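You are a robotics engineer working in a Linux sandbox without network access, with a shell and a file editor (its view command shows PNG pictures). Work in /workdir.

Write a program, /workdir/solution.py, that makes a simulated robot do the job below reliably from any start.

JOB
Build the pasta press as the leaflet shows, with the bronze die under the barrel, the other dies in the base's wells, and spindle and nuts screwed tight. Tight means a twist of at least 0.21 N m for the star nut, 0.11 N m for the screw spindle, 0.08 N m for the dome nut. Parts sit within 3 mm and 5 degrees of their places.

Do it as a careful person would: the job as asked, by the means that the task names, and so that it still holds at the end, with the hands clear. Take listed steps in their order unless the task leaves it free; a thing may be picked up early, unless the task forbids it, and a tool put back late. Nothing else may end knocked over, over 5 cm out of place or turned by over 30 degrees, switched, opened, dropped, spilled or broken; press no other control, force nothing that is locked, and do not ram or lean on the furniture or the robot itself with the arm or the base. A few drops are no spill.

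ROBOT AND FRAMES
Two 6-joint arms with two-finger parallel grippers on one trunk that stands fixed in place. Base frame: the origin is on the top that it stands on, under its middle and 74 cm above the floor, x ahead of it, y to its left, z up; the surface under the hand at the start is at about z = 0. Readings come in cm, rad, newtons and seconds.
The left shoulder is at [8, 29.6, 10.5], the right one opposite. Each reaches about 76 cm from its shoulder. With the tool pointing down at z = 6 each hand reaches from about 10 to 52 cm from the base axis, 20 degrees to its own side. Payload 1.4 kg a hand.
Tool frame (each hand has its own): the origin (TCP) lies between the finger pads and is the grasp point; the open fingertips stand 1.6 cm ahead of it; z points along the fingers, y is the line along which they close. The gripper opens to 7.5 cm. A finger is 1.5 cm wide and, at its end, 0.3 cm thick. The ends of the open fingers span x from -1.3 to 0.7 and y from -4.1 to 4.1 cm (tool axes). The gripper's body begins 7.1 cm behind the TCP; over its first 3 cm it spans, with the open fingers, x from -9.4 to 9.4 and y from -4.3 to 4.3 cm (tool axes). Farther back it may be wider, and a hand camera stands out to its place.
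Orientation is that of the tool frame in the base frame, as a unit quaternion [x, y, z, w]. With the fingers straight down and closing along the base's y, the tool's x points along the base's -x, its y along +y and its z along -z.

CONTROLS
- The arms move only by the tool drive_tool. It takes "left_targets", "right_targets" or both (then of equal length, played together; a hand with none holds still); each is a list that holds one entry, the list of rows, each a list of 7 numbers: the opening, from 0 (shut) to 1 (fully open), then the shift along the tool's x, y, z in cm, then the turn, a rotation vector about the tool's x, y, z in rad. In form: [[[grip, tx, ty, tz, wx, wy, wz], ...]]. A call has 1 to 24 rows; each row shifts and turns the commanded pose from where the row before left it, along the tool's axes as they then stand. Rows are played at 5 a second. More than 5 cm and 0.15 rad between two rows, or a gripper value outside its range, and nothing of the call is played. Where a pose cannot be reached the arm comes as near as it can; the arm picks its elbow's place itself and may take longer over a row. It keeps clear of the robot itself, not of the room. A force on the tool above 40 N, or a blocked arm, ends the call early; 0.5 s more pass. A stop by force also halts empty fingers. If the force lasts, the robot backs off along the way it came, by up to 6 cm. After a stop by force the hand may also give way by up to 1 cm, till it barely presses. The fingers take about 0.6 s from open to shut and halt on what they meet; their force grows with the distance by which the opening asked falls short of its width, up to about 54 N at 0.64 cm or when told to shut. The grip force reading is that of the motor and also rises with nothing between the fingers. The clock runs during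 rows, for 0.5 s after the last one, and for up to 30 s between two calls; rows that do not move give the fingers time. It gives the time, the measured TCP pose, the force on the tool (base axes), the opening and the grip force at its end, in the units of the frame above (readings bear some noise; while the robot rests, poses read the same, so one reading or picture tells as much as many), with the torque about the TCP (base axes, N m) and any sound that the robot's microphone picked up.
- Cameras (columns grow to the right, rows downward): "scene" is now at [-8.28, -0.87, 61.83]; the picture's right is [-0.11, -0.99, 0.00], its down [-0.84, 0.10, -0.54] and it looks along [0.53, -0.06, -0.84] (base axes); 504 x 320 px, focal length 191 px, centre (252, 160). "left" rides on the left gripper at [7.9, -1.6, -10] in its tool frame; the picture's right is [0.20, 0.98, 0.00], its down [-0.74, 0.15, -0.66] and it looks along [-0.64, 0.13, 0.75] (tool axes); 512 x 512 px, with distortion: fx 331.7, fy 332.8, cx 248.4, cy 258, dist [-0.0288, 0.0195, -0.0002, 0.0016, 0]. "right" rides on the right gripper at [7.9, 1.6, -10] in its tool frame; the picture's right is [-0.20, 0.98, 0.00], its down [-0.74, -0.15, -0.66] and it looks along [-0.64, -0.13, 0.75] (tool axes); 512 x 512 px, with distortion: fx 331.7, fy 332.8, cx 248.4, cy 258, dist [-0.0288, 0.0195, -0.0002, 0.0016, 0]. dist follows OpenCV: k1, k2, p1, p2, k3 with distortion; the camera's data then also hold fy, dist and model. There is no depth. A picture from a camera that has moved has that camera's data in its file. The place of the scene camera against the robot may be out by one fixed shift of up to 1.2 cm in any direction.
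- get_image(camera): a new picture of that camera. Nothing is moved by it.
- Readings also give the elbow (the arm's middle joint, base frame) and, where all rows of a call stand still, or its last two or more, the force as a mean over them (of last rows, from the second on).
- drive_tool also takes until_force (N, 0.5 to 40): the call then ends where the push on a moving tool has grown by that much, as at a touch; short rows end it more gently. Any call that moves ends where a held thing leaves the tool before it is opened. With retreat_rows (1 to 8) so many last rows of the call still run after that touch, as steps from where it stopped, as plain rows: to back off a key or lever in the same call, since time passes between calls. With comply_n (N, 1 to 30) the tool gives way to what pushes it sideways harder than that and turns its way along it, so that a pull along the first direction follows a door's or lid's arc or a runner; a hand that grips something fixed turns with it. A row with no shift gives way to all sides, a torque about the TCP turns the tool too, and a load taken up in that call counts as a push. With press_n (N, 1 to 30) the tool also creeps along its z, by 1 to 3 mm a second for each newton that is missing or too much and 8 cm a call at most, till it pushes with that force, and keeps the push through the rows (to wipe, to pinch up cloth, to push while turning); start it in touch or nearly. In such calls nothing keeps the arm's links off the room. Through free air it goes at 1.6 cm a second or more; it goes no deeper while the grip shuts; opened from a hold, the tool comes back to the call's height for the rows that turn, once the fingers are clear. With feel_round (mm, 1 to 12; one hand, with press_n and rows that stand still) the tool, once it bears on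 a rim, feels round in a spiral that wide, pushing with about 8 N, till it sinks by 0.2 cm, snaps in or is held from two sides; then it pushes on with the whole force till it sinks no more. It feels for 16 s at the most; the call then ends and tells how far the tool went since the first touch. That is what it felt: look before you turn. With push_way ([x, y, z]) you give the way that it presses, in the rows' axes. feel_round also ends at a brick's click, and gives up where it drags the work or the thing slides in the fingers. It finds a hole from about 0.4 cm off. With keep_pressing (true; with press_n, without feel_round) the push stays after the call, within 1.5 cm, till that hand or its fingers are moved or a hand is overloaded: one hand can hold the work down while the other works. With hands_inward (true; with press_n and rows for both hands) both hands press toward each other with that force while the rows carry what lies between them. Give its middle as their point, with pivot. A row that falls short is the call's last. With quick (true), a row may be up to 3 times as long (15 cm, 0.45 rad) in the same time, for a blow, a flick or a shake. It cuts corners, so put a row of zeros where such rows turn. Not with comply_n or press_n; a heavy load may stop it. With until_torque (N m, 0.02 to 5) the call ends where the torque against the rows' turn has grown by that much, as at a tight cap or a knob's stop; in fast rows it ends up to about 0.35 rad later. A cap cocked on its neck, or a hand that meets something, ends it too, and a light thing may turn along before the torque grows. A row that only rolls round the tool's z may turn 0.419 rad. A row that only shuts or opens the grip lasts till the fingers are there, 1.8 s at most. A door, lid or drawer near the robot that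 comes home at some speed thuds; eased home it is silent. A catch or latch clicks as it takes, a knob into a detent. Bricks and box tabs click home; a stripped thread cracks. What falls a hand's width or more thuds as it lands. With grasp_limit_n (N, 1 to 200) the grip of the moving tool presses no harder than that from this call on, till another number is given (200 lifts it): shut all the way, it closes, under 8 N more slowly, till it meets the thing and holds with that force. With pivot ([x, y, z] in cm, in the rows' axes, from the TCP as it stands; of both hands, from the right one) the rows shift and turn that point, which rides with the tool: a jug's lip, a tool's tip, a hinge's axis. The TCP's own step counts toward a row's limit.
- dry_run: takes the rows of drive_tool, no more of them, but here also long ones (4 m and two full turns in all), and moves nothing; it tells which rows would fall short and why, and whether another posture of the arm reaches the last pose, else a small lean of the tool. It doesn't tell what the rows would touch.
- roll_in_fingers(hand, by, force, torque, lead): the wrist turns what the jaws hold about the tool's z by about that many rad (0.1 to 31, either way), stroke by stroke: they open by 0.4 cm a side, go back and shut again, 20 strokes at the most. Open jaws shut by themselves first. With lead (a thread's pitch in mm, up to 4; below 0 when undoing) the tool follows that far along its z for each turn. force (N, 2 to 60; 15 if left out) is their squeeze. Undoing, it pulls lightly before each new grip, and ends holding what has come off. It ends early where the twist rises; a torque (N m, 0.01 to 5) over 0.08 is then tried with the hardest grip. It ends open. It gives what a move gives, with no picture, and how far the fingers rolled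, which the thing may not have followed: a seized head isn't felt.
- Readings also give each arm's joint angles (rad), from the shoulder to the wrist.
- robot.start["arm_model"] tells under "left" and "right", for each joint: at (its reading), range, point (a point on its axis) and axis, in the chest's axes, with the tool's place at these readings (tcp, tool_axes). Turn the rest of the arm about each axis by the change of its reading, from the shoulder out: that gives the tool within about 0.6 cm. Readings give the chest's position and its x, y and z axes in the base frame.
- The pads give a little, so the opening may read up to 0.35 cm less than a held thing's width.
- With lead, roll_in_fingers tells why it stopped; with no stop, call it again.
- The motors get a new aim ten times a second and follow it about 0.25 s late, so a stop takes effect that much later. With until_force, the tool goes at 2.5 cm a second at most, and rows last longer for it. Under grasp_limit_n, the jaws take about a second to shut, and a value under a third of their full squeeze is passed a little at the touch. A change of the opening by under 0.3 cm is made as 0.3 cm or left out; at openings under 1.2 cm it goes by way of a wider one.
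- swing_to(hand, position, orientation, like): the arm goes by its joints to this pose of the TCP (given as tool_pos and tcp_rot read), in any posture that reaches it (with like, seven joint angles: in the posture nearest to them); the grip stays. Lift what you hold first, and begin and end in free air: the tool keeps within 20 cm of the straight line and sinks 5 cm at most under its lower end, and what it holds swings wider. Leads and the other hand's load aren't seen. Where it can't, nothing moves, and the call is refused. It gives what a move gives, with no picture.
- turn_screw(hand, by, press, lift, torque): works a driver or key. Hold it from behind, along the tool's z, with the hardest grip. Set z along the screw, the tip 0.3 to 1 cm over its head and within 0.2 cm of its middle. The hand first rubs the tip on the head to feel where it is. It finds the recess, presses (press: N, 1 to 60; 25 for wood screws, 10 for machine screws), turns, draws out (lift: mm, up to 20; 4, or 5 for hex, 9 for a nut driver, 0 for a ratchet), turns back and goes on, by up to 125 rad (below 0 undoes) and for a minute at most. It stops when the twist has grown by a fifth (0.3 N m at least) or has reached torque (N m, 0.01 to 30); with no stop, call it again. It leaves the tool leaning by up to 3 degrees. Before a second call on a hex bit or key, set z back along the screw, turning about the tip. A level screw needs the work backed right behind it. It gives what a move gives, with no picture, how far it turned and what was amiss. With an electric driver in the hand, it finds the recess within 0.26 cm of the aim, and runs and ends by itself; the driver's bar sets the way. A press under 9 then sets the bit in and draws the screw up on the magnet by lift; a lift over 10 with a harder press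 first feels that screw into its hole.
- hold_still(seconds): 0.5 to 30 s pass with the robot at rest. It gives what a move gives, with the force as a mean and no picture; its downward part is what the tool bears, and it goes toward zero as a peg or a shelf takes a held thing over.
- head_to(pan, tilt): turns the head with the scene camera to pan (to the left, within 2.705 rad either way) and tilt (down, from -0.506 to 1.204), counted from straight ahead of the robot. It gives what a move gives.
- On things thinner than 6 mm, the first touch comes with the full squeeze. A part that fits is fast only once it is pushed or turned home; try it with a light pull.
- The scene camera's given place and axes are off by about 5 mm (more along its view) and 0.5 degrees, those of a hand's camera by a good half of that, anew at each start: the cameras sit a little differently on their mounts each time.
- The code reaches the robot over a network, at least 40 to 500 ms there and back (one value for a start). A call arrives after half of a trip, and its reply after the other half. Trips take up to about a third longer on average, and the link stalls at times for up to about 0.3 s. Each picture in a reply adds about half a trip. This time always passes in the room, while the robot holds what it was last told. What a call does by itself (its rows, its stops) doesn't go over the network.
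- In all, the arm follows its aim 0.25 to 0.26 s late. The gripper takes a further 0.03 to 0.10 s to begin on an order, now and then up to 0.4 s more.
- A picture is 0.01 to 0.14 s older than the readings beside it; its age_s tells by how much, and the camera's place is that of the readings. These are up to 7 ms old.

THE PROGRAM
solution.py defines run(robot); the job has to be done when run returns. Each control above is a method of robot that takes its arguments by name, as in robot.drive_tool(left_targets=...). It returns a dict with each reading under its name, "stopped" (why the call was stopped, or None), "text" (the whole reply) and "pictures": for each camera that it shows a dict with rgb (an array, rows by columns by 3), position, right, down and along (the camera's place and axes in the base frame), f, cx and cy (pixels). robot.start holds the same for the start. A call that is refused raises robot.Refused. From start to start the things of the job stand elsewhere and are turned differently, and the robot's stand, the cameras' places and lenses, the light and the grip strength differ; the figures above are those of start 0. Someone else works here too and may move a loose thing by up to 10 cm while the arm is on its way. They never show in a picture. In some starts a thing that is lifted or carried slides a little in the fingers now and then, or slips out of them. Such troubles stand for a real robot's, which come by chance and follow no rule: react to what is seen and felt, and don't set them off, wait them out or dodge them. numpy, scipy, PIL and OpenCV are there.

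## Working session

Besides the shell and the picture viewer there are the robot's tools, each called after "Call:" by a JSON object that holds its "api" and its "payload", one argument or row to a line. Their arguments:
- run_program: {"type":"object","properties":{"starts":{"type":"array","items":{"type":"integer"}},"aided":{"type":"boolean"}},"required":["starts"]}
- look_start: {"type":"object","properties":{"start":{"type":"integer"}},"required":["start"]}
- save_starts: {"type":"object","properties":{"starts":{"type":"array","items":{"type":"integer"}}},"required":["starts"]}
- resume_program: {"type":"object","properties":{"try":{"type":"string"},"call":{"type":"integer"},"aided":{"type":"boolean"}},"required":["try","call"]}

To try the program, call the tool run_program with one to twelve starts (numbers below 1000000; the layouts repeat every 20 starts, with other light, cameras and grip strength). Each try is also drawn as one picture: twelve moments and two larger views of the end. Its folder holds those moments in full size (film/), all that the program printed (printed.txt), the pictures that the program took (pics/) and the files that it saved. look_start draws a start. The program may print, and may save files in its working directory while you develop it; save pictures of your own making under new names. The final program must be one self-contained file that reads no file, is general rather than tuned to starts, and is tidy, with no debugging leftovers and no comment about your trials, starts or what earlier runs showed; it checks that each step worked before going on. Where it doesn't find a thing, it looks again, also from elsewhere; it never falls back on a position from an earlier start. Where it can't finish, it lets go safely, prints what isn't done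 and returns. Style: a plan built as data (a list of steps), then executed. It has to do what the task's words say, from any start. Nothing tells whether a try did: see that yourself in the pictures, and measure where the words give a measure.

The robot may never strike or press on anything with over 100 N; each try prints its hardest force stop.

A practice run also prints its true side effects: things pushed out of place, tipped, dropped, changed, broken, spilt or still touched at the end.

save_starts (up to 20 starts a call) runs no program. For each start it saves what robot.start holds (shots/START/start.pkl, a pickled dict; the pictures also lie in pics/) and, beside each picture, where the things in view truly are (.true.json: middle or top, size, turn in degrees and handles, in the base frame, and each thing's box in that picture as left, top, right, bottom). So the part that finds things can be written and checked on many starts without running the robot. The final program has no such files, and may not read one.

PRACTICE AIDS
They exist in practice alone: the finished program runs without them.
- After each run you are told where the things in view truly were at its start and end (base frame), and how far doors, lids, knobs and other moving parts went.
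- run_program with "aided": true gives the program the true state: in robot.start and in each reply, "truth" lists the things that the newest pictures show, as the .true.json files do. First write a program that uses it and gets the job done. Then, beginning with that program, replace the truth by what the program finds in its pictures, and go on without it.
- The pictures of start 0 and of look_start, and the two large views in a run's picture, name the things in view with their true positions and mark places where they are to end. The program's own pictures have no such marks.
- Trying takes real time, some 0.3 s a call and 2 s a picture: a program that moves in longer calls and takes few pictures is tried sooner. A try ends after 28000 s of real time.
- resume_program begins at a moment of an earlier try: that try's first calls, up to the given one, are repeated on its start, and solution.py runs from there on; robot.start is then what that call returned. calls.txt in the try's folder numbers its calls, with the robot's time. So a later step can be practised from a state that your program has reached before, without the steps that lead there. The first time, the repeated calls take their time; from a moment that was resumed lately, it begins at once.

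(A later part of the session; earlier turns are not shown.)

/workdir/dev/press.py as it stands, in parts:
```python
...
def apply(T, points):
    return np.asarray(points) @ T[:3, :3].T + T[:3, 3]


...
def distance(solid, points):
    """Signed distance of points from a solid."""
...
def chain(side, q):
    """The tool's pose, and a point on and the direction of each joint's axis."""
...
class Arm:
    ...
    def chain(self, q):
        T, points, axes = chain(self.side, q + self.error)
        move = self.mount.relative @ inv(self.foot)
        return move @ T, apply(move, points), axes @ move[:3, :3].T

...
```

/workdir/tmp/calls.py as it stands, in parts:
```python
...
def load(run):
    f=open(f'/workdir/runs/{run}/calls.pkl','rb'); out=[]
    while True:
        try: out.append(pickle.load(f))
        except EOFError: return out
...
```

```bash
cd /workdir/tmp
python3 foot3.py 2>&1 | head -120; python3 - <<'E'
import pickle
d=pickle.load(open('../runs/028_start140/probe.pkl','rb'))
for k in (0,1,5,9): print(d[k][7][:900]); print()
E
```

```text
[ 21.11  26.76  23.65 -14.31   0.58] 0.5529070267639945
-1.3 r False 0.8 [  9.1 -13.9  10.8] [ -4.4   0.  -10. ] 4.1
-1.3 l False 0.6 [ 9.1  7.5 10.8] [ -4.4   0.  -10. ] 5.5
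-1.2 l False 1.2 [ 8.8 13.5 11.2] [ -4.4   0.  -10. ] 3.5
-0.9 r True 0.4 [-6.   7.8 10.2] [  8.7   1.7 -10.9] 4.1
-0.9 l True 1.0 [-0.8 10.8 10.2] [  8.7  -1.7 -10.9] 4.1
-0.8 r False 1.0 [  9.2 -13.8  11.5] [ -4.4   0.  -10. ] 3.5
-0.7 r False 0.4 [  4.8 -10.9   9.1] [  2.6   0.8 -11.5] 3.5
-0.7 r False 1.0 [ 7.6 -9.1  9.1] [  1.4   0.7 -11.5] 4.1
-0.6 l False 0.4 [ 4.9 10.9  9.1] [  3.8  -1.  -11.5] 5.5
-0.6 r False 0.8 [ 9.8 -9.2 11.2] [ -4.4  -0.  -10. ] 5.5
-0.5 r True 0.9 [ 5.1 12.6  9.7] [  6.2   1.3 -11.5] 6.4
-0.5 l False 1.2 [ 7.8 13.2 11.9] [ -4.4   0.  -10. ] 6.4
-0.5 l False 0.7 [ 9.6 12.6 11.9] [ -4.4  -0.  -10. ] 3.5
-0.5 l False 1.1 [ 9.9 13.  11.2] [ -4.4   0.  -10. ] 6.4
-0.3 r False 0.4 [ 7.9 -9.2  9. ] [  0.2   0.6 -11.5] 5.5
-0.2 r False 0.9 [  5.3 -13.7  12.2] [ -4.4   0.  -10. ] 5.5
-0.1 l False 1.1 [10.3 11.5 12.2] [ -4.4  -0.  -10. ] 3.5
-0.0 r False 1.3 [ 6.4 -9.5  9.3] [-1.6  1.8 -5.9] 6.4
-0.0 l False 1.3 [5.2 9.3 9.3] [-1.6 -4.3 -5.9] 6.4
-0.0 r False 0.6 [ 7.2 -9.1  9.3] [-1.6  1.8 -5.9] 3.5
-0.0 l False 1.0 [ 2.9 12.2  9.3] [-1.6 -4.3 -5.9] 5.5
-0.0 l False 1.0 [5.3 9.  9.3] [-1.6 -4.3 -5.9] 5.5
-0.0 r False 0.6 [  4.3 -12.3   9.3] [-1.6  3.1 -5.9] 3.5
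-0.0 l False 1.1 [ 6.8 12.1  9.3] [-1.6 -3.1 -5.9] 3.5
-0.0 l False 1.1 [ 6.5 11.9  9.3] [-3.3 -2.1 -4.4] 4.1
-0.0 r False 0.8 [ 6.5 -9.2  9.3] [-3.3  2.7 -4.4] 3.5
-0.0 r False 0.4 [  7.1 -10.1   9.3] [-3.3  2.1 -4.4] 4.1
-0.0 l False 1.0 [ 6.4 11.6  9.3] [-3.3 -2.1 -4.4] 4.1
-0.0 r False 0.6 [ 6.5 -7.9  9.3] [-3.3  3.  -4.4] 4.1
-0.0 l False 0.5 [ 5.6 12.1  9.3] [-3.3 -3.2 -4.4] 6.4
-0.0 r True 0.9 [-8.   7.1 10.2] [  8.7   1.7 -10.9] 4.1
0.0 l False 0.9 [6.4 7.  9.3] [-0.1 -3.2 -3. ] 6.4
0.0 r False 0.4 [ 4.9 -9.9  9.3] [-0.1  2.7 -3. ] 5.5
0.0 r True 0.4 [-2.  11.   9.3] [ 0.9  4.4 -5.3] 4.1
0.0 l True 0.4 [  5.7 -10.9   9.3] [ 0.9  3.2 -5.3] 6.4
0.0 l True 1.0 [ 7.2 -0.1  9.3] [ 0.9 -5.6 -5.3] 6.4
0.0 r False 0.8 [ 6.  -9.8  9.3] [-2.4  2.1 -0.9] 4.1
0.0 l False 1.0 [6.4 8.6 9.3] [-2.4 -2.  -0.9] 4.1
0.0 r False 0.8 [  2.3 -10.7   9.3] [-2.4  3.2 -0.9] 6.4
0.0 l True 1.3 [ 7.3 -3.5  9.3] [-0.3 -5.1 -5.3] 5.5
0.0 r True 1.0 [ -0.8 -10.4   9.3] [-0.3 -5.6 -5.3] 6.4
0.0 l True 0.8 [ 0.7 11.6  9.3] [-0.3  4.4 -5.3] 4.1
0.0 l True 0.9 [ -2.1 -11.7   9.3] [-0.3 -2.8 -5.3] 5.5
0.0 r True 0.4 [ 5.1 11.5  9.3] [-0.3  2.8 -5.3] 5.5
0.0 l False 1.1 [ 1.3 12.2  9.3] [-6.4 -3.2 -5.3] 6.4
0.0 l False 0.8 [ 6.3 10.2  9.3] [-6.4 -2.8 -5.3] 5.5
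0.0 r False 0.7 [ 5.6 -5.2  9.3] [-6.4  4.4 -5.3] 4.1
0.0 l False 1.2 [6.3 8.6 9.3] [-6.4 -2.8 -5.3] 5.5
0.0 l False 1.2 [ 5.7 12.4  9.3] [-2.2 -1.8 -4.9] 3.5
0.0 l False 0.9 [6.1 8.7 9.3] [-2.2 -3.9 -4.9] 3.5
0.0 r False 1.3 [  3.3 -12.3   9.3] [-6.4  3.2 -5.3] 6.4
0.0 r False 0.4 [ 5.5 -9.7  9.3] [-6.4  3.2 -5.3] 6.4
0.0 r False 1.0 [ 5.4 -6.3  9.3] [-6.4  4.4 -5.3] 4.1
0.0 r False 0.4 [ 6.6 -8.6  9.3] [-6.3  3.8 -4.9] 5.5
0.0 r False 1.1 [  7.1 -10.    9.4] [-1.9  3.1 -9.3] 6.4
0.0 l False 1.0 [ 6.1 12.5  9.3] [-3.3 -1.8 -4.4] 3.5
0.0 r True 1.0 [6.1 4.4 9.3] [ 0.8  3.2 -0.3] 6.4
0.0 r True 0.6 [-0.2 -9.8  9.3] [ 0.8  1.7 -0.3] 3.5
0.0 l True 0.5 [ 7.4 -4.9  9.3] [ 0.8  2.6 -0.3] 4.1
0.0 l True 1.2 [  5.4 -12.3   9.4] [-2.  -3.1 -7.1] 3.5
0.1 r True 1.0 [ 7.4 -4.6  9.3] [-0.3  3.3 -0.3] 5.5
0.1 l False 0.5 [ 4.5 10.7  9.4] [-2.4 -2.8 -0.9] 5.5
0.1 r False 1.1 [  6.5 -10.8   9.4] [-5.4  1.8 -5.9] 6.4
0.1 l False 1.0 [ 2.  12.1  9.2] [-3.3 -3.6 -4.4] 3.5
0.1 l True 1.0 [ 7.1 -0.8  9.2] [ 0.9  4.3 -5.9] 5.5
0.1 r False 0.4 [  4.7 -12.2   9.4] [-3.3  2.7 -4.4] 5.5
0.1 l False 1.0 [ 6.6 10.8  9.4] [-3.3 -2.  -4.4] 4.1
0.1 l False 0.7 [ 5.3 12.   9.4] [-3.3 -2.8 -4.4] 5.5
0.1 r True 1.1 [7.4 5.8 9.2] [ 0.   3.  -2.2] 4.1
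0.1 l True 1.0 [ 7.2 11.3  9.2] [ 0.9  1.8 -2.2] 3.5
0.1 l False 0.4 [ 6.3 12.2  9.4] [-5.2 -1.7 -5.3] 3.5
0.1 l False 0.6 [ 6.1 10.6  9.5] [-3.3 -2.  -4.4] 4.1
0.1 r False 0.7 [ 7.5 -8.   9.5] [-3.3  1.8 -4.4] 3.5
0.1 l False 0.4 [7.3 6.9 9.5] [-3.3 -2.8 -4.4] 5.5
0.1 l False 0.8 [ 6.5 10.1  9.5] [-3.3  1.8 -4.4] 3.5
0.1 l False 0.5 [6.6 9.8 9.5] [-3.3 -1.8 -4.4] 3.5
0.1 r False 1.2 [  5.1 -11.3   9.5] [-3.3  3.2 -4.4] 6.4
0.1 r True 0.6 [7.4 2.7 9.5] [ 0.9  3.8 -2.9] 6.4
0.2 r True 1.0 [ 7.2 -5.3  9.6] [ 0.8  1.7 -0.9] 3.5
0.3 r False 1.0 [ 8.6 -4.8  8.2] [  0.2   0.6 -11.5] 3.5
0.3 l False 0.7 [ 3.4 12.5  9.6] [-4.4 -1.8 -3.7] 3.5
0.4 r True 0.5 [7.8 0.9 9.6] [ 0.9  4.6 -5.8] 4.1
0.4 r False 0.5 [ 8.7 -5.7  8.2] [  0.2   0.6 -11.5] 4.1
0.5 r False 0.4 [  2.  -12.9   8.8] [-3.9  3.4 -3. ] 5.5
0.5 l False 0.9 [8.7 6.7 8.1] [  2.6  -0.8 -11.5] 4.1
0.6 l True 1.0 [8.  8.6 9.2] [ 0.6  4.3 -8.2] 3.5
1.8 r True 0.6 [ 9.2  0.2 11.2] [ 0.9  3.9 -4.4] 4.1
3.5 r True 0.4 [10.9  1.4 12.6] [ 0.8  2.6 -0.9] 4.1
left hand would fall short: row 17, 18, 19, 20, 21 (row 17: the arm would meet the other arm; short by 0.6 cm and 0.0 rad; no clear posture reaches the last pose from here)

right hand would fall short: row 15, 16, 17, 18, 19, 20, 21 (row 15: the arm would meet the other arm; short by 0.4 cm and 0.0 rad; no clear posture reaches the last pose from here)

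right hand would fall short: row 13, 14, 15, 16, 17, 18, 19, 20, 21 (row 13: the arm would meet the other arm; short by 0.4 cm and 0.0 rad; no clear posture reaches the last pose from here)

right hand would fall short: row 8, 9, 10, 11, 12, 13, 14, 15, 16, 17, 18, 19, 20, 21 (row 8: the arm would meet the robot's body; short by 5.0 cm and 0.227 rad; no clear posture reaches the last pose from here)
```

```bash
cd /workdir/tmp; cat > foot4.py <<'E'
from foot3 import *
B=[d for d in D if d['body']]
for m in (1.5,2.0,2.5,3.0,3.5):
  def gap(x,d): return distance(box(x[0],x[1],-5,x[2],x=x[3]),d['balls'][:,:3]-d['p'])-d['balls'][:,3]
  r=least_squares(lambda x:[gap(x,d).min()-m for d in B],[3.7,10,7,0],loss='soft_l1',f_scale=.2); print(m,r.x.round(2),np.std(r.fun).round(2),np.median(np.abs(r.fun)).round(2))
m=2.5
r=least_squares(lambda x:[gap(x,d).min()-m for d in B],[3.7,10,7,0],loss='soft_l1',f_scale=.2)
for d,f in sorted(zip(B,r.fun),key=lambda t:t[1]):
    k=np.argmin(gap(r.x,d)); print('%.1f'%f,d['name'][0],int(d['own']),d['short'],(d['balls'][k,:3]-d['p']).round(1),apply(inv(d['T']),d['balls'][k,:3]).round(1),d['width'])
E
python3 foot4.py
```

```text
1.5 [ 129.49    8.47   11.18 -126.3 ] 1.23 0.5
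2.0 [ 291.54    8.01   11.34 -288.83] 1.21 0.54
2.5 [ 1.5   7.75 10.88  0.77] 1.03 0.51
3.0 [ 1.26  7.31 10.64  0.63] 1.02 0.52
3.5 [ 1.16  6.93 10.5   0.31] 1.0 0.49
-2.3 r 0 1.3 [ 2.5 -7.6  7.5] [ 0.9  5.8 -5.8] 6.4
-2.2 r 0 0.5 [ 4.3 -8.3  1.3] [  8.7   1.7 -10.9] 4.1
-2.2 r 0 1.0 [ 4.4 -7.8  1.3] [  8.7   1.7 -10.9] 3.5
-2.1 l 1 1.0 [ 1.2 -9.9 11.3] [  8.7  -1.7 -10.9] 5.5
-1.9 l 0 1.2 [ 2.   8.4 10.7] [-9.2 -4.3 -5.9] 6.4
-1.4 r 0 1.1 [ 3.3 -7.7 10. ] [-7.6  5.8 -5.8] 6.4
-1.4 r 1 0.6 [-0.2 -8.8 11.2] [ 0.9  2.7 -2.2] 3.5
-1.4 l 1 1.0 [ 2.6  9.7 11.5] [  5.   -1.1 -11.5] 4.1
-1.3 r 1 0.5 [ 4.2 -7.4 13.2] [  8.7   1.7 -10.9] 4.1
-1.2 l 0 1.1 [ 3.4  7.5 11.5] [-9.  -5.8 -5.8] 6.4
-1.2 l 0 1.2 [ 3.3  8.3 11.5] [-9.  -5.4 -5.8] 5.5
-1.2 r 1 0.4 [-1.6  9.7 11.7] [  3.8   1.  -11.5] 4.1
-0.9 r 0 0.9 [ 2.8 -8.9 11.8] [-7.9 -0.6 -5.9] 5.5
-0.9 r 0 0.4 [ 3.2 -8.9 11.4] [-1.6  4.6 -4.4] 5.5
-0.9 r 1 0.6 [ 2.5 -6.4 14.3] [  8.7   1.7 -10.9] 6.4
-0.8 l 0 1.3 [ 3.9  7.8 10.5] [-3.3 -5.8 -5.8] 6.4
-0.8 l 0 0.9 [ 3.8  5.3 11.7] [-3.8 -4.5 -3. ] 6.4
-0.7 l 1 0.9 [ 5.  -4.7 13.2] [  8.7  -1.7 -10.9] 5.5
-0.6 l 0 1.0 [ 4.2  7.8 10.5] [-3.3 -5.3 -5.8] 5.5
-0.6 l 0 1.0 [ 3.8  8.7 11.6] [-7.6 -4.1 -5.3] 3.5
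-0.5 l 0 1.2 [ 3.3  9.4 11.5] [-9.  -3.  -5.8] 3.5
-0.5 l 0 1.0 [ 3.4  9.3 11.4] [-5.2 -5.1 -5.3] 5.5
-0.5 l 0 0.4 [4.2 8.  9.7] [-1.9 -5.4 -5.8] 5.5
-0.5 l 0 0.9 [5.6 9.7 3.8] [  8.7  -1.7 -10.9] 4.1
-0.4 r 0 1.0 [ 4.3 -8.  11.2] [-9.   4.4 -5.8] 3.5
-0.4 l 0 0.6 [4.4 5.9 6.6] [ 0.5 -4.3 -9.3] 5.5
-0.4 l 0 0.8 [ 4.3  8.5 10.5] [-7.6 -5.4 -5.8] 5.5
-0.3 l 0 1.0 [ 3.4  9.3 11.8] [-2.4 -4.  -4.4] 4.1
-0.3 r 1 0.4 [3.8 9.3 9.8] [-0.5  5.4 -5.8] 5.5
-0.3 r 0 0.4 [ 4.3 -8.6  0.5] [-0.7  3.5  1.6] 6.4
-0.3 r 1 1.0 [  0.7 -10.   10.8] [ 0.9 -5.8 -7.1] 6.4
-0.2 r 0 1.2 [ 2.6 -9.8 11.8] [-6.3  5.3 -4.9] 6.4
-0.2 r 0 0.4 [  2.9 -11.8   2.6] [  8.7   1.7 -10.9] 5.5
-0.2 r 0 1.0 [  3.5 -11.7   3.6] [  8.7   1.7 -10.9] 4.1
-0.2 l 0 0.6 [ 4.1  9.1 11.4] [-5.2 -4.4 -5.3] 4.1
-0.2 r 0 0.8 [ 4.6 -7.   5.4] [ 0.9  5.4 -7.1] 5.5
-0.1 r 0 0.8 [ 3.7 -9.6  0.5] [-0.7  2.4  1.6] 4.1
-0.1 r 0 1.0 [ 4.5 -5.3 11.6] [-9.   4.6 -5.8] 4.1
-0.1 r 0 0.4 [ 4.  -9.4 10.6] [-5.   5.3 -7.1] 5.5
-0.1 l 0 0.5 [ 3.7  9.5 11.8] [-6.3 -3.9 -4.9] 3.5
-0.1 l 1 0.4 [-2.  -5.8 14.9] [  8.7  -1.7 -10.9] 6.4
-0.0 r 0 0.4 [ 3.2 -9.8 11.9] [-6.3  4.9 -4.9] 5.5
-0.0 r 0 0.4 [ 4.7 -6.3  8.8] [ 0.5  4.3 -9.3] 3.5
-0.0 r 0 0.6 [ 4.2 -9.2  9.4] [-0.6  4.4 -7.1] 3.5
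-0.0 l 1 1.0 [ 3.7  7.9 14.9] [  8.7  -1.7 -10.9] 6.4
-0.0 r 0 0.8 [  2.1 -10.3   6.4] [-0.7  3.2  1.5] 6.4
0.0 r 0 0.7 [ 4.7 -4.  11.5] [-9.   4.7 -5.8] 4.1
0.1 l 0 0.5 [4.1 9.6 3.5] [-0.7 -3.5  1.6] 6.4
0.1 r 0 0.6 [ 4.8 -7.9 11.4] [-4.8  4.6 -5.8] 4.1
0.1 r 0 1.1 [ 4.8 -8.6  4.9] [ 0.9  5.8 -5.8] 6.4
0.2 l 0 1.1 [ 4.9  7.3 11.5] [-7.6 -4.4 -5.8] 3.5
0.2 l 0 0.8 [ 2.6 10.4  3.3] [-0.7 -1.8  1.6] 3.5
0.2 l 0 1.0 [ 4.3  9.2 11.9] [-6.3 -4.2 -4.9] 4.1
0.2 l 1 1.0 [ 6.6 -1.3 11.9] [  8.7  -1.7 -10.9] 3.5
0.2 l 0 0.9 [ 4.5  4.5 12.4] [-7.6 -4.1 -5.3] 3.5
0.2 r 0 0.7 [ 4.9 -8.3 11.5] [-4.8  4.4 -5.8] 3.5
0.2 l 0 1.1 [-1.  10.4 11.5] [-9.  -5.8 -5.8] 6.4
0.3 r 1 0.9 [ 1.9 10.5  7.8] [ 0.9 -4.7 -7.1] 4.1
0.3 l 1 0.8 [ 1.8 10.5 10.8] [ 0.9  4.6 -7.1] 4.1
0.3 l 0 1.0 [4.6 9.4 3.5] [-0.7 -2.3  1.6] 4.1
0.3 l 0 0.7 [4.1 9.9 3.4] [-0.7 -3.1  1.5] 5.5
0.3 l 0 1.1 [ 4.8  8.6 11.9] [-6.3 -3.9 -4.9] 3.5
0.4 r 1 1.0 [ 5.   4.9 12. ] [ 0.9  4.5 -2.9] 6.4
0.4 r 0 0.4 [ 4.8 -8.9 11.9] [-6.3  4.2 -4.9] 4.1
0.4 l 0 0.5 [ 3.1 10.4 11.8] [-3.9 -4.  -3. ] 5.5
0.5 r 0 1.3 [  0.9 -10.7  11.6] [-9.   5.8 -5.8] 6.4
0.5 l 1 1.3 [ 5.1 -8.8 10.8] [-6.2 -5.3 -5.8] 5.5
0.5 r 0 0.8 [ 5.  -8.9 11.4] [-5.2  4.1 -5.3] 3.5
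0.6 r 0 0.8 [  4.  -10.1  12. ] [-3.3  3.6 -3.7] 4.1
0.7 l 0 1.2 [ 4.3 10.1 10.7] [-3.3 -4.4 -5.8] 3.5
0.7 r 0 0.6 [ 4.7 -9.7 11.5] [-4.8  4.3 -5.8] 3.5
0.7 l 0 0.4 [5.4 4.5 6.7] [ 0.9 -5.3 -7.1] 5.5
0.7 r 1 0.9 [5.5 3.  7.4] [ 0.9 -5.8 -7.1] 6.4
0.8 l 0 1.0 [4.9 9.8 3.5] [-0.7 -2.1  1.5] 3.5
0.8 r 1 0.4 [-2.1 10.8  9.8] [ 0.9  4.6 -5.8] 4.1
0.9 l 0 0.4 [ 4.7 10.2 10.5] [-6.2 -4.4 -5.8] 3.5
1.0 r 1 0.6 [ 2.1 -5.6 16.2] [  8.7   1.7 -10.9] 4.1
1.1 r 1 1.0 [ 5.7 -4.1 11.8] [ 0.9  4.  -2.9] 5.5
1.1 l 0 1.1 [5.6 9.1 3.5] [-0.7 -2.3  1.6] 4.1
1.1 l 0 0.7 [ 1.4 10.7 13. ] [-7.6 -4.1 -5.3] 3.5
1.1 l 1 1.2 [ 5.4 -9.6  7.1] [ 0.9 -4.4 -5.8] 3.5
1.2 r 0 0.4 [  2.5 -11.5   3.5] [-0.7  3.1  1.5] 5.5
1.3 r 1 1.1 [ 5.7  8.4 12.3] [-2.8  4.4 -5.3] 4.1
1.4 r 1 1.0 [ 6.  -3.9 12.2] [ 0.9  3.3 -3.7] 3.5
1.7 l 0 0.7 [ 5.2 10.8  7.4] [-0.6 -4.4 -7.1] 3.5
2.3 l 1 0.5 [ 6.9 -4.3 12. ] [ 0.9  3.3 -2.9] 4.1
3.0 l 1 1.0 [ 4.2  3.3 17.9] [  8.7  -1.7 -10.9] 3.5
4.1 r 1 0.4 [ 0.3 -1.3 19.3] [  8.7   1.7 -10.9] 4.1
```

```bash
cd /workdir/tmp; cat > foot5.py <<'E'
from foot3 import *
B=[d for d in D if d['body']]
t=np.linspace(0,1,30)[:,None]
for d in B: d['pts']=chain(-1 if d['name']=='left' else 1,d['q'])[1]
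def fit(name,f,x0):
    r=least_squares(lambda x:[f(x,d) for d in B],x0,loss='soft_l1',f_scale=.2); print(name,r.x.round(2),np.std(r.fun).round(2),np.median(np.abs(r.fun)).round(2)); return r
def cap(x,d):
    P=apply(d['T'],np.array([x[3],0,x[4]])*(1-t)+np.array([x[5],0,-16.6])*t)-d['p']
    return distance(box(x[0],x[1],-5,x[2]),P).min()-x[6]
r=fit('capsule',cap,[3.7,10,7,0,0,-4.4,4])
def cap2(x,d):
    P=apply(d['T'],np.array([x[3],0,x[4]])*(1-t)+np.array([x[5],0,-16.6])*t)-d['p']
    return (distance(box(x[0],x[1],-5,x[2]),P)-x[6]*(1-t[:,0])-x[7]*t[:,0]).min()
r=fit('cone',cap2,[3.7,10,7,0,0,-4.4,4,4])
for d,f in sorted(zip(B,r.fun),key=lambda t:t[1]):
    T=d['T']; print('%.1f'%f,d['name'][0],int(d['own']),d['short'],(T[:3,3]-d['p']).round(1),'z',T[:3,2].round(2),'x',T[:3,0].round(2),d['width'])
E
python3 foot5.py
```

```text
capsule [-6.37 -0.79  5.65 -2.09 -4.95 -7.96 19.55] 0.94 0.52
cone [-1.05  4.15  5.05  0.86 -1.23 -9.42 11.31 17.06] 0.95 0.52
-3.2 r 1 0.4 [ 3.8 11.8  1. ] z [ 0.15  0.09 -0.98] x [-0.84 -0.52 -0.17] 4.1
-2.7 r 0 0.9 [  3.1 -10.5   2. ] z [-0.4   0.58 -0.71] x [ 0.4  -0.58 -0.71] 5.5
-2.4 l 1 0.4 [  3.1 -13.    4. ] z [ 0.  0. -1.] x [-0.42  0.91  0.  ] 6.4
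-2.3 l 1 0.9 [ -0.3 -13.9   4. ] z [-0.11 -0.13 -0.98] x [ 0.63  0.76 -0.17] 5.5
-2.2 r 1 0.6 [  0.5 -11.6   9. ] z [ 0.  0. -1.] x [-1.    0.07  0.  ] 3.5
-2.0 l 0 0.6 [12.8  4.5  1. ] z [ 0.59 -0.49 -0.64] x [-0.5   0.41 -0.77] 5.5
-1.4 l 0 0.8 [ 4.9 10.7  4. ] z [-0.35 -0.54 -0.77] x [ 0.42  0.64 -0.64] 3.5
-1.4 r 1 1.0 [ 7.7 -7.9  9. ] z [ 0.17  0.03 -0.98] x [-0.97 -0.15 -0.17] 5.5
-1.3 r 1 0.9 [-0.8 14.9  1. ] z [ 0.1   0.14 -0.98] x [-0.55 -0.82 -0.17] 4.1
-1.3 l 1 1.0 [9.3 7.6 1. ] z [ 0.16 -0.08 -0.98] x [-0.88  0.44 -0.17] 4.1
-1.2 r 1 1.0 [ 8.6 -6.9  9. ] z [ 0.34  0.06 -0.94] x [-0.93 -0.15 -0.34] 3.5
-1.1 l 0 0.9 [8.1 3.7 7. ] z [-0.35 -0.54 -0.77] x [ 0.42  0.64 -0.64] 6.4
-1.1 r 0 1.3 [ 9.9 -8.9  4. ] z [ 0.54  0.46 -0.71] x [-0.54 -0.46 -0.71] 6.4
-0.9 r 0 0.8 [12.3 -6.2  1. ] z [ 0.46  0.54 -0.71] x [-0.46 -0.54 -0.71] 5.5
-0.9 r 0 1.0 [ 9.2 -4.   1. ] z [-0.41  0.65 -0.64] x [ 0.34 -0.54 -0.77] 4.1
-0.9 l 0 1.0 [9.4 5.7 4. ] z [-0.05 -0.71 -0.71] x [ 0.05  0.71 -0.71] 5.5
-0.7 r 0 0.4 [12.3 -5.2  2. ] z [ 0.47  0.43 -0.77] x [-0.57 -0.52 -0.64] 3.5
-0.7 r 0 0.6 [10.3 -7.3  4. ] z [ 0.34  0.62 -0.71] x [-0.34 -0.62 -0.71] 3.5
-0.7 r 0 0.7 [ 9.9 -4.   1. ] z [-0.31  0.64 -0.71] x [ 0.31 -0.64 -0.71] 4.1
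-0.6 l 0 1.2 [ 7. 10.  1.] z [-0.32 -0.63 -0.71] x [ 0.32  0.63 -0.71] 3.5
-0.6 l 0 1.2 [ 7.5 12.1  1. ] z [-0.13 -0.48 -0.87] x [ 0.23  0.83 -0.5 ] 6.4
-0.6 r 0 0.8 [ 6.6 -9.8  1. ] z [-0.39  0.66 -0.64] x [ 0.33 -0.55 -0.77] 4.1
-0.6 l 0 0.5 [7.8 8.4 4. ] z [-0.39 -0.51 -0.77] x [ 0.46  0.61 -0.64] 3.5
-0.5 r 0 0.8 [  5.7 -10.3   7. ] z [-0.3   0.64 -0.71] x [ 0.3  -0.64 -0.71] 6.4
-0.5 r 0 0.6 [ 9.5 -6.7  4. ] z [ 0.02  0.77 -0.64] x [-0.02 -0.64 -0.77] 4.1
-0.4 l 0 0.4 [10.   7.3  4. ] z [ 0.18 -0.62 -0.77] x [-0.21  0.74 -0.64] 5.5
-0.4 r 0 0.7 [ 9.1 -7.3  4. ] z [-0.12  0.63 -0.77] x [ 0.15 -0.75 -0.64] 3.5
-0.4 r 1 0.4 [-0.9 15.4  4. ] z [ 0.  0. -1.] x [ 0.9  -0.44  0.  ] 4.1
-0.4 l 0 1.0 [ 7.3 10.7  7. ] z [ 0.44 -0.55 -0.71] x [-0.44  0.55 -0.71] 4.1
-0.4 l 0 0.9 [9.6 7.  4. ] z [-0.15 -0.48 -0.87] x [ 0.27  0.82 -0.5 ] 3.5
-0.4 r 0 0.4 [ 8.2 -8.   1. ] z [-0.43  0.63 -0.64] x [ 0.36 -0.53 -0.77] 6.4
-0.3 l 0 1.3 [10.   7.2  4. ] z [ 0.14 -0.69 -0.71] x [-0.14  0.69 -0.71] 6.4
-0.3 r 0 0.4 [ 8.1 -9.4  7. ] z [ 0.26  0.59 -0.77] x [-0.32 -0.7  -0.64] 5.5
-0.2 l 0 0.4 [12.2  5.5  1. ] z [ 0.37 -0.34 -0.87] x [-0.64  0.59 -0.5 ] 5.5
-0.2 l 0 1.1 [9.4 7.6 2. ] z [-0.16 -0.69 -0.71] x [ 0.16  0.69 -0.71] 3.5
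-0.2 r 0 1.0 [14.9  1.5  1. ] z [ 0.51  0.57 -0.64] x [-0.43 -0.48 -0.77] 3.5
-0.2 r 0 0.8 [ 9.  -7.6  4. ] z [-0.1   0.76 -0.64] x [ 0.08 -0.64 -0.77] 3.5
-0.1 l 0 1.1 [ 4.4 13.4  1. ] z [ 0.09 -0.7  -0.71] x [-0.09  0.7  -0.71] 6.4
-0.1 r 1 1.0 [9.3 3.6 9. ] z [ 0.  0. -1.] x [-0.46 -0.89  0.  ] 6.4
-0.0 r 0 1.1 [12.  -7.5  1. ] z [ 0.3   0.57 -0.77] x [-0.36 -0.68 -0.64] 6.4
-0.0 l 0 1.2 [9.1 8.1 1. ] z [-0.3  -0.64 -0.71] x [ 0.3   0.64 -0.71] 5.5
-0.0 l 1 1.0 [11.5 -3.6  4. ] z [ 0.31  0.14 -0.94] x [-0.86 -0.37 -0.34] 5.5
-0.0 l 0 1.0 [7.4 9.4 4. ] z [-0.43 -0.64 -0.64] x [ 0.36  0.53 -0.77] 4.1
0.0 l 1 0.5 [ 9.3 -6.7  9. ] z [ 0.  0. -1.] x [-0.87 -0.49  0.  ] 4.1
0.1 r 0 0.5 [15.5  0.1  1. ] z [ 0.55  0.53 -0.64] x [-0.46 -0.45 -0.77] 4.1
0.1 r 1 0.9 [11.8  5.3  1. ] z [ 0.26 -0.22 -0.94] x [-0.72  0.61 -0.34] 6.4
0.1 l 0 0.6 [ 8.2 10.9  4. ] z [ 0.18 -0.62 -0.77] x [-0.21  0.74 -0.64] 4.1
0.1 r 1 1.0 [ -0.7 -16.    4. ] z [-0.17 -0.02 -0.98] x [ 0.98  0.11 -0.17] 6.4
0.1 l 0 1.1 [8.8 8.3 4. ] z [-0.22 -0.67 -0.71] x [ 0.22  0.67 -0.71] 3.5
0.1 l 0 0.8 [ 8.3 12.2  1. ] z [ 0.35 -0.62 -0.71] x [-0.35  0.62 -0.71] 5.5
0.1 r 1 0.4 [ 5.8 14.3  4. ] z [-0.15  0.08 -0.98] x [ 0.87 -0.45 -0.17] 5.5
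0.1 r 0 0.4 [  7.7 -13.3   2. ] z [ 0.32  0.39 -0.87] x [-0.55 -0.67 -0.5 ] 5.5
0.2 l 1 0.8 [ 2.9 15.5  4. ] z [-0.14  0.1  -0.98] x [ 0.79 -0.58 -0.17] 4.1
0.2 l 0 1.1 [9.5 9.1 1. ] z [-0.08 -0.7  -0.71] x [ 0.08  0.7  -0.71] 6.4
0.2 l 0 1.0 [ 8.1 11.4  4. ] z [ 0.31 -0.63 -0.71] x [-0.31  0.63 -0.71] 5.5
0.2 r 0 1.1 [  7.4 -14.3   2. ] z [ 0.1   0.33 -0.94] x [-0.27 -0.9  -0.34] 6.4
0.2 r 0 0.4 [14.7 -4.4  1. ] z [ 0.55  0.44 -0.71] x [-0.55 -0.44 -0.71] 5.5
0.2 l 0 0.7 [ 7.5 10.2  4. ] z [-0.26 -0.66 -0.71] x [ 0.26  0.66 -0.71] 5.5
0.2 r 0 0.4 [ 9.  -8.6  4. ] z [-0.11  0.76 -0.64] x [ 0.09 -0.64 -0.77] 4.1
0.3 l 0 0.4 [ 7.6 13.4  2. ] z [ 0.49 -0.51 -0.71] x [-0.49  0.51 -0.71] 3.5
0.3 l 1 1.0 [ 9.  10.7  7. ] z [ 0.  0. -1.] x [-0.7  -0.72  0.  ] 3.5
0.3 r 0 0.6 [  8.5 -11.8   4. ] z [ 0.45  0.55 -0.71] x [-0.45 -0.55 -0.71] 3.5
0.4 r 0 1.0 [  8.9 -10.8   1. ] z [-0.06  0.64 -0.77] x [ 0.07 -0.76 -0.64] 3.5
0.4 l 0 1.2 [ 7.3 13.4  4. ] z [ 0.37 -0.33 -0.87] x [-0.64  0.58 -0.5 ] 3.5
0.4 l 0 1.0 [ 4.2 15.4  4. ] z [ 0.19 -0.28 -0.94] x [-0.53  0.78 -0.34] 3.5
0.4 l 0 1.0 [8.6 9.8 4. ] z [-0.07 -0.7  -0.71] x [ 0.07  0.7  -0.71] 4.1
0.4 r 0 1.2 [  8.2 -10.4   4. ] z [-0.13  0.63 -0.77] x [ 0.16 -0.75 -0.64] 6.4
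0.4 l 0 0.5 [8.  9.6 4. ] z [-0.32 -0.7  -0.64] x [ 0.27  0.59 -0.77] 6.4
0.5 r 0 0.8 [  7.2 -11.7   7. ] z [ 0.36  0.61 -0.71] x [-0.36 -0.61 -0.71] 4.1
0.5 l 0 1.0 [ 7.4 10.7  4. ] z [-0.24 -0.73 -0.64] x [ 0.2   0.61 -0.77] 3.5
0.5 l 0 0.7 [10.4 11.8  1. ] z [ 0.36 -0.35 -0.87] x [-0.62  0.61 -0.5 ] 3.5
0.6 l 1 1.0 [11.5  3.5  4. ] z [ 0.  0. -1.] x [-0.76  0.65  0.  ] 6.4
0.6 r 0 1.0 [14.6 -3.2  2. ] z [ 0.51  0.49 -0.71] x [-0.51 -0.49 -0.71] 4.1
0.7 r 1 1.1 [10.4  6.2  7. ] z [ 0.  0. -1.] x [ 0.12 -0.99  0.  ] 4.1
0.7 r 0 1.3 [  6.4 -12.8   1. ] z [ 0.1   0.76 -0.64] x [-0.08 -0.64 -0.77] 6.4
0.7 l 1 1.0 [11.5  6.1  1. ] z [ 0.  0. -1.] x [-0.7  -0.72  0.  ] 3.5
0.7 l 0 0.7 [ 4.9 13.9  4. ] z [ 0.13 -0.63 -0.77] x [-0.15  0.75 -0.64] 3.5
0.7 l 0 0.5 [ 6.  13.2  7. ] z [ 0.5  -0.58 -0.64] x [-0.42  0.49 -0.77] 5.5
0.7 l 0 1.1 [ 8.2 10.2  4. ] z [-0.17 -0.75 -0.64] x [ 0.14  0.63 -0.77] 4.1
0.8 l 1 1.2 [  7.8 -14.2   2. ] z [-0.17 -0.3  -0.94] x [ 0.46  0.82 -0.34] 3.5
0.8 r 0 0.4 [  7.5 -12.3   4. ] z [ 0.22  0.67 -0.71] x [-0.22 -0.67 -0.71] 5.5
0.8 r 1 0.6 [11.5  1.6  7. ] z [ 0.22  0.26 -0.94] x [-0.61 -0.72 -0.34] 6.4
0.8 l 1 1.3 [11.9 -5.9  4. ] z [-0.06 -0.16 -0.98] x [ 0.35  0.92 -0.17] 5.5
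1.0 r 0 0.4 [  5.4 -13.4   4. ] z [ 0.06  0.76 -0.64] x [-0.05 -0.64 -0.77] 5.5
1.3 l 0 0.9 [14.9 -0.4  1. ] z [ 0.37 -0.52 -0.77] x [-0.45  0.62 -0.64] 4.1
1.5 r 1 0.6 [12.3 -2.6  7. ] z [ 0.16  0.07 -0.98] x [-0.89 -0.42 -0.17] 4.1
1.5 r 1 0.5 [12.5 -0.8  4. ] z [ 0.12  0.13 -0.98] x [-0.66 -0.73 -0.17] 4.1
3.2 r 1 0.4 [12.4 -1.1 12. ] z [ 0.34  0.06 -0.94] x [-0.93 -0.15 -0.34] 4.1
```

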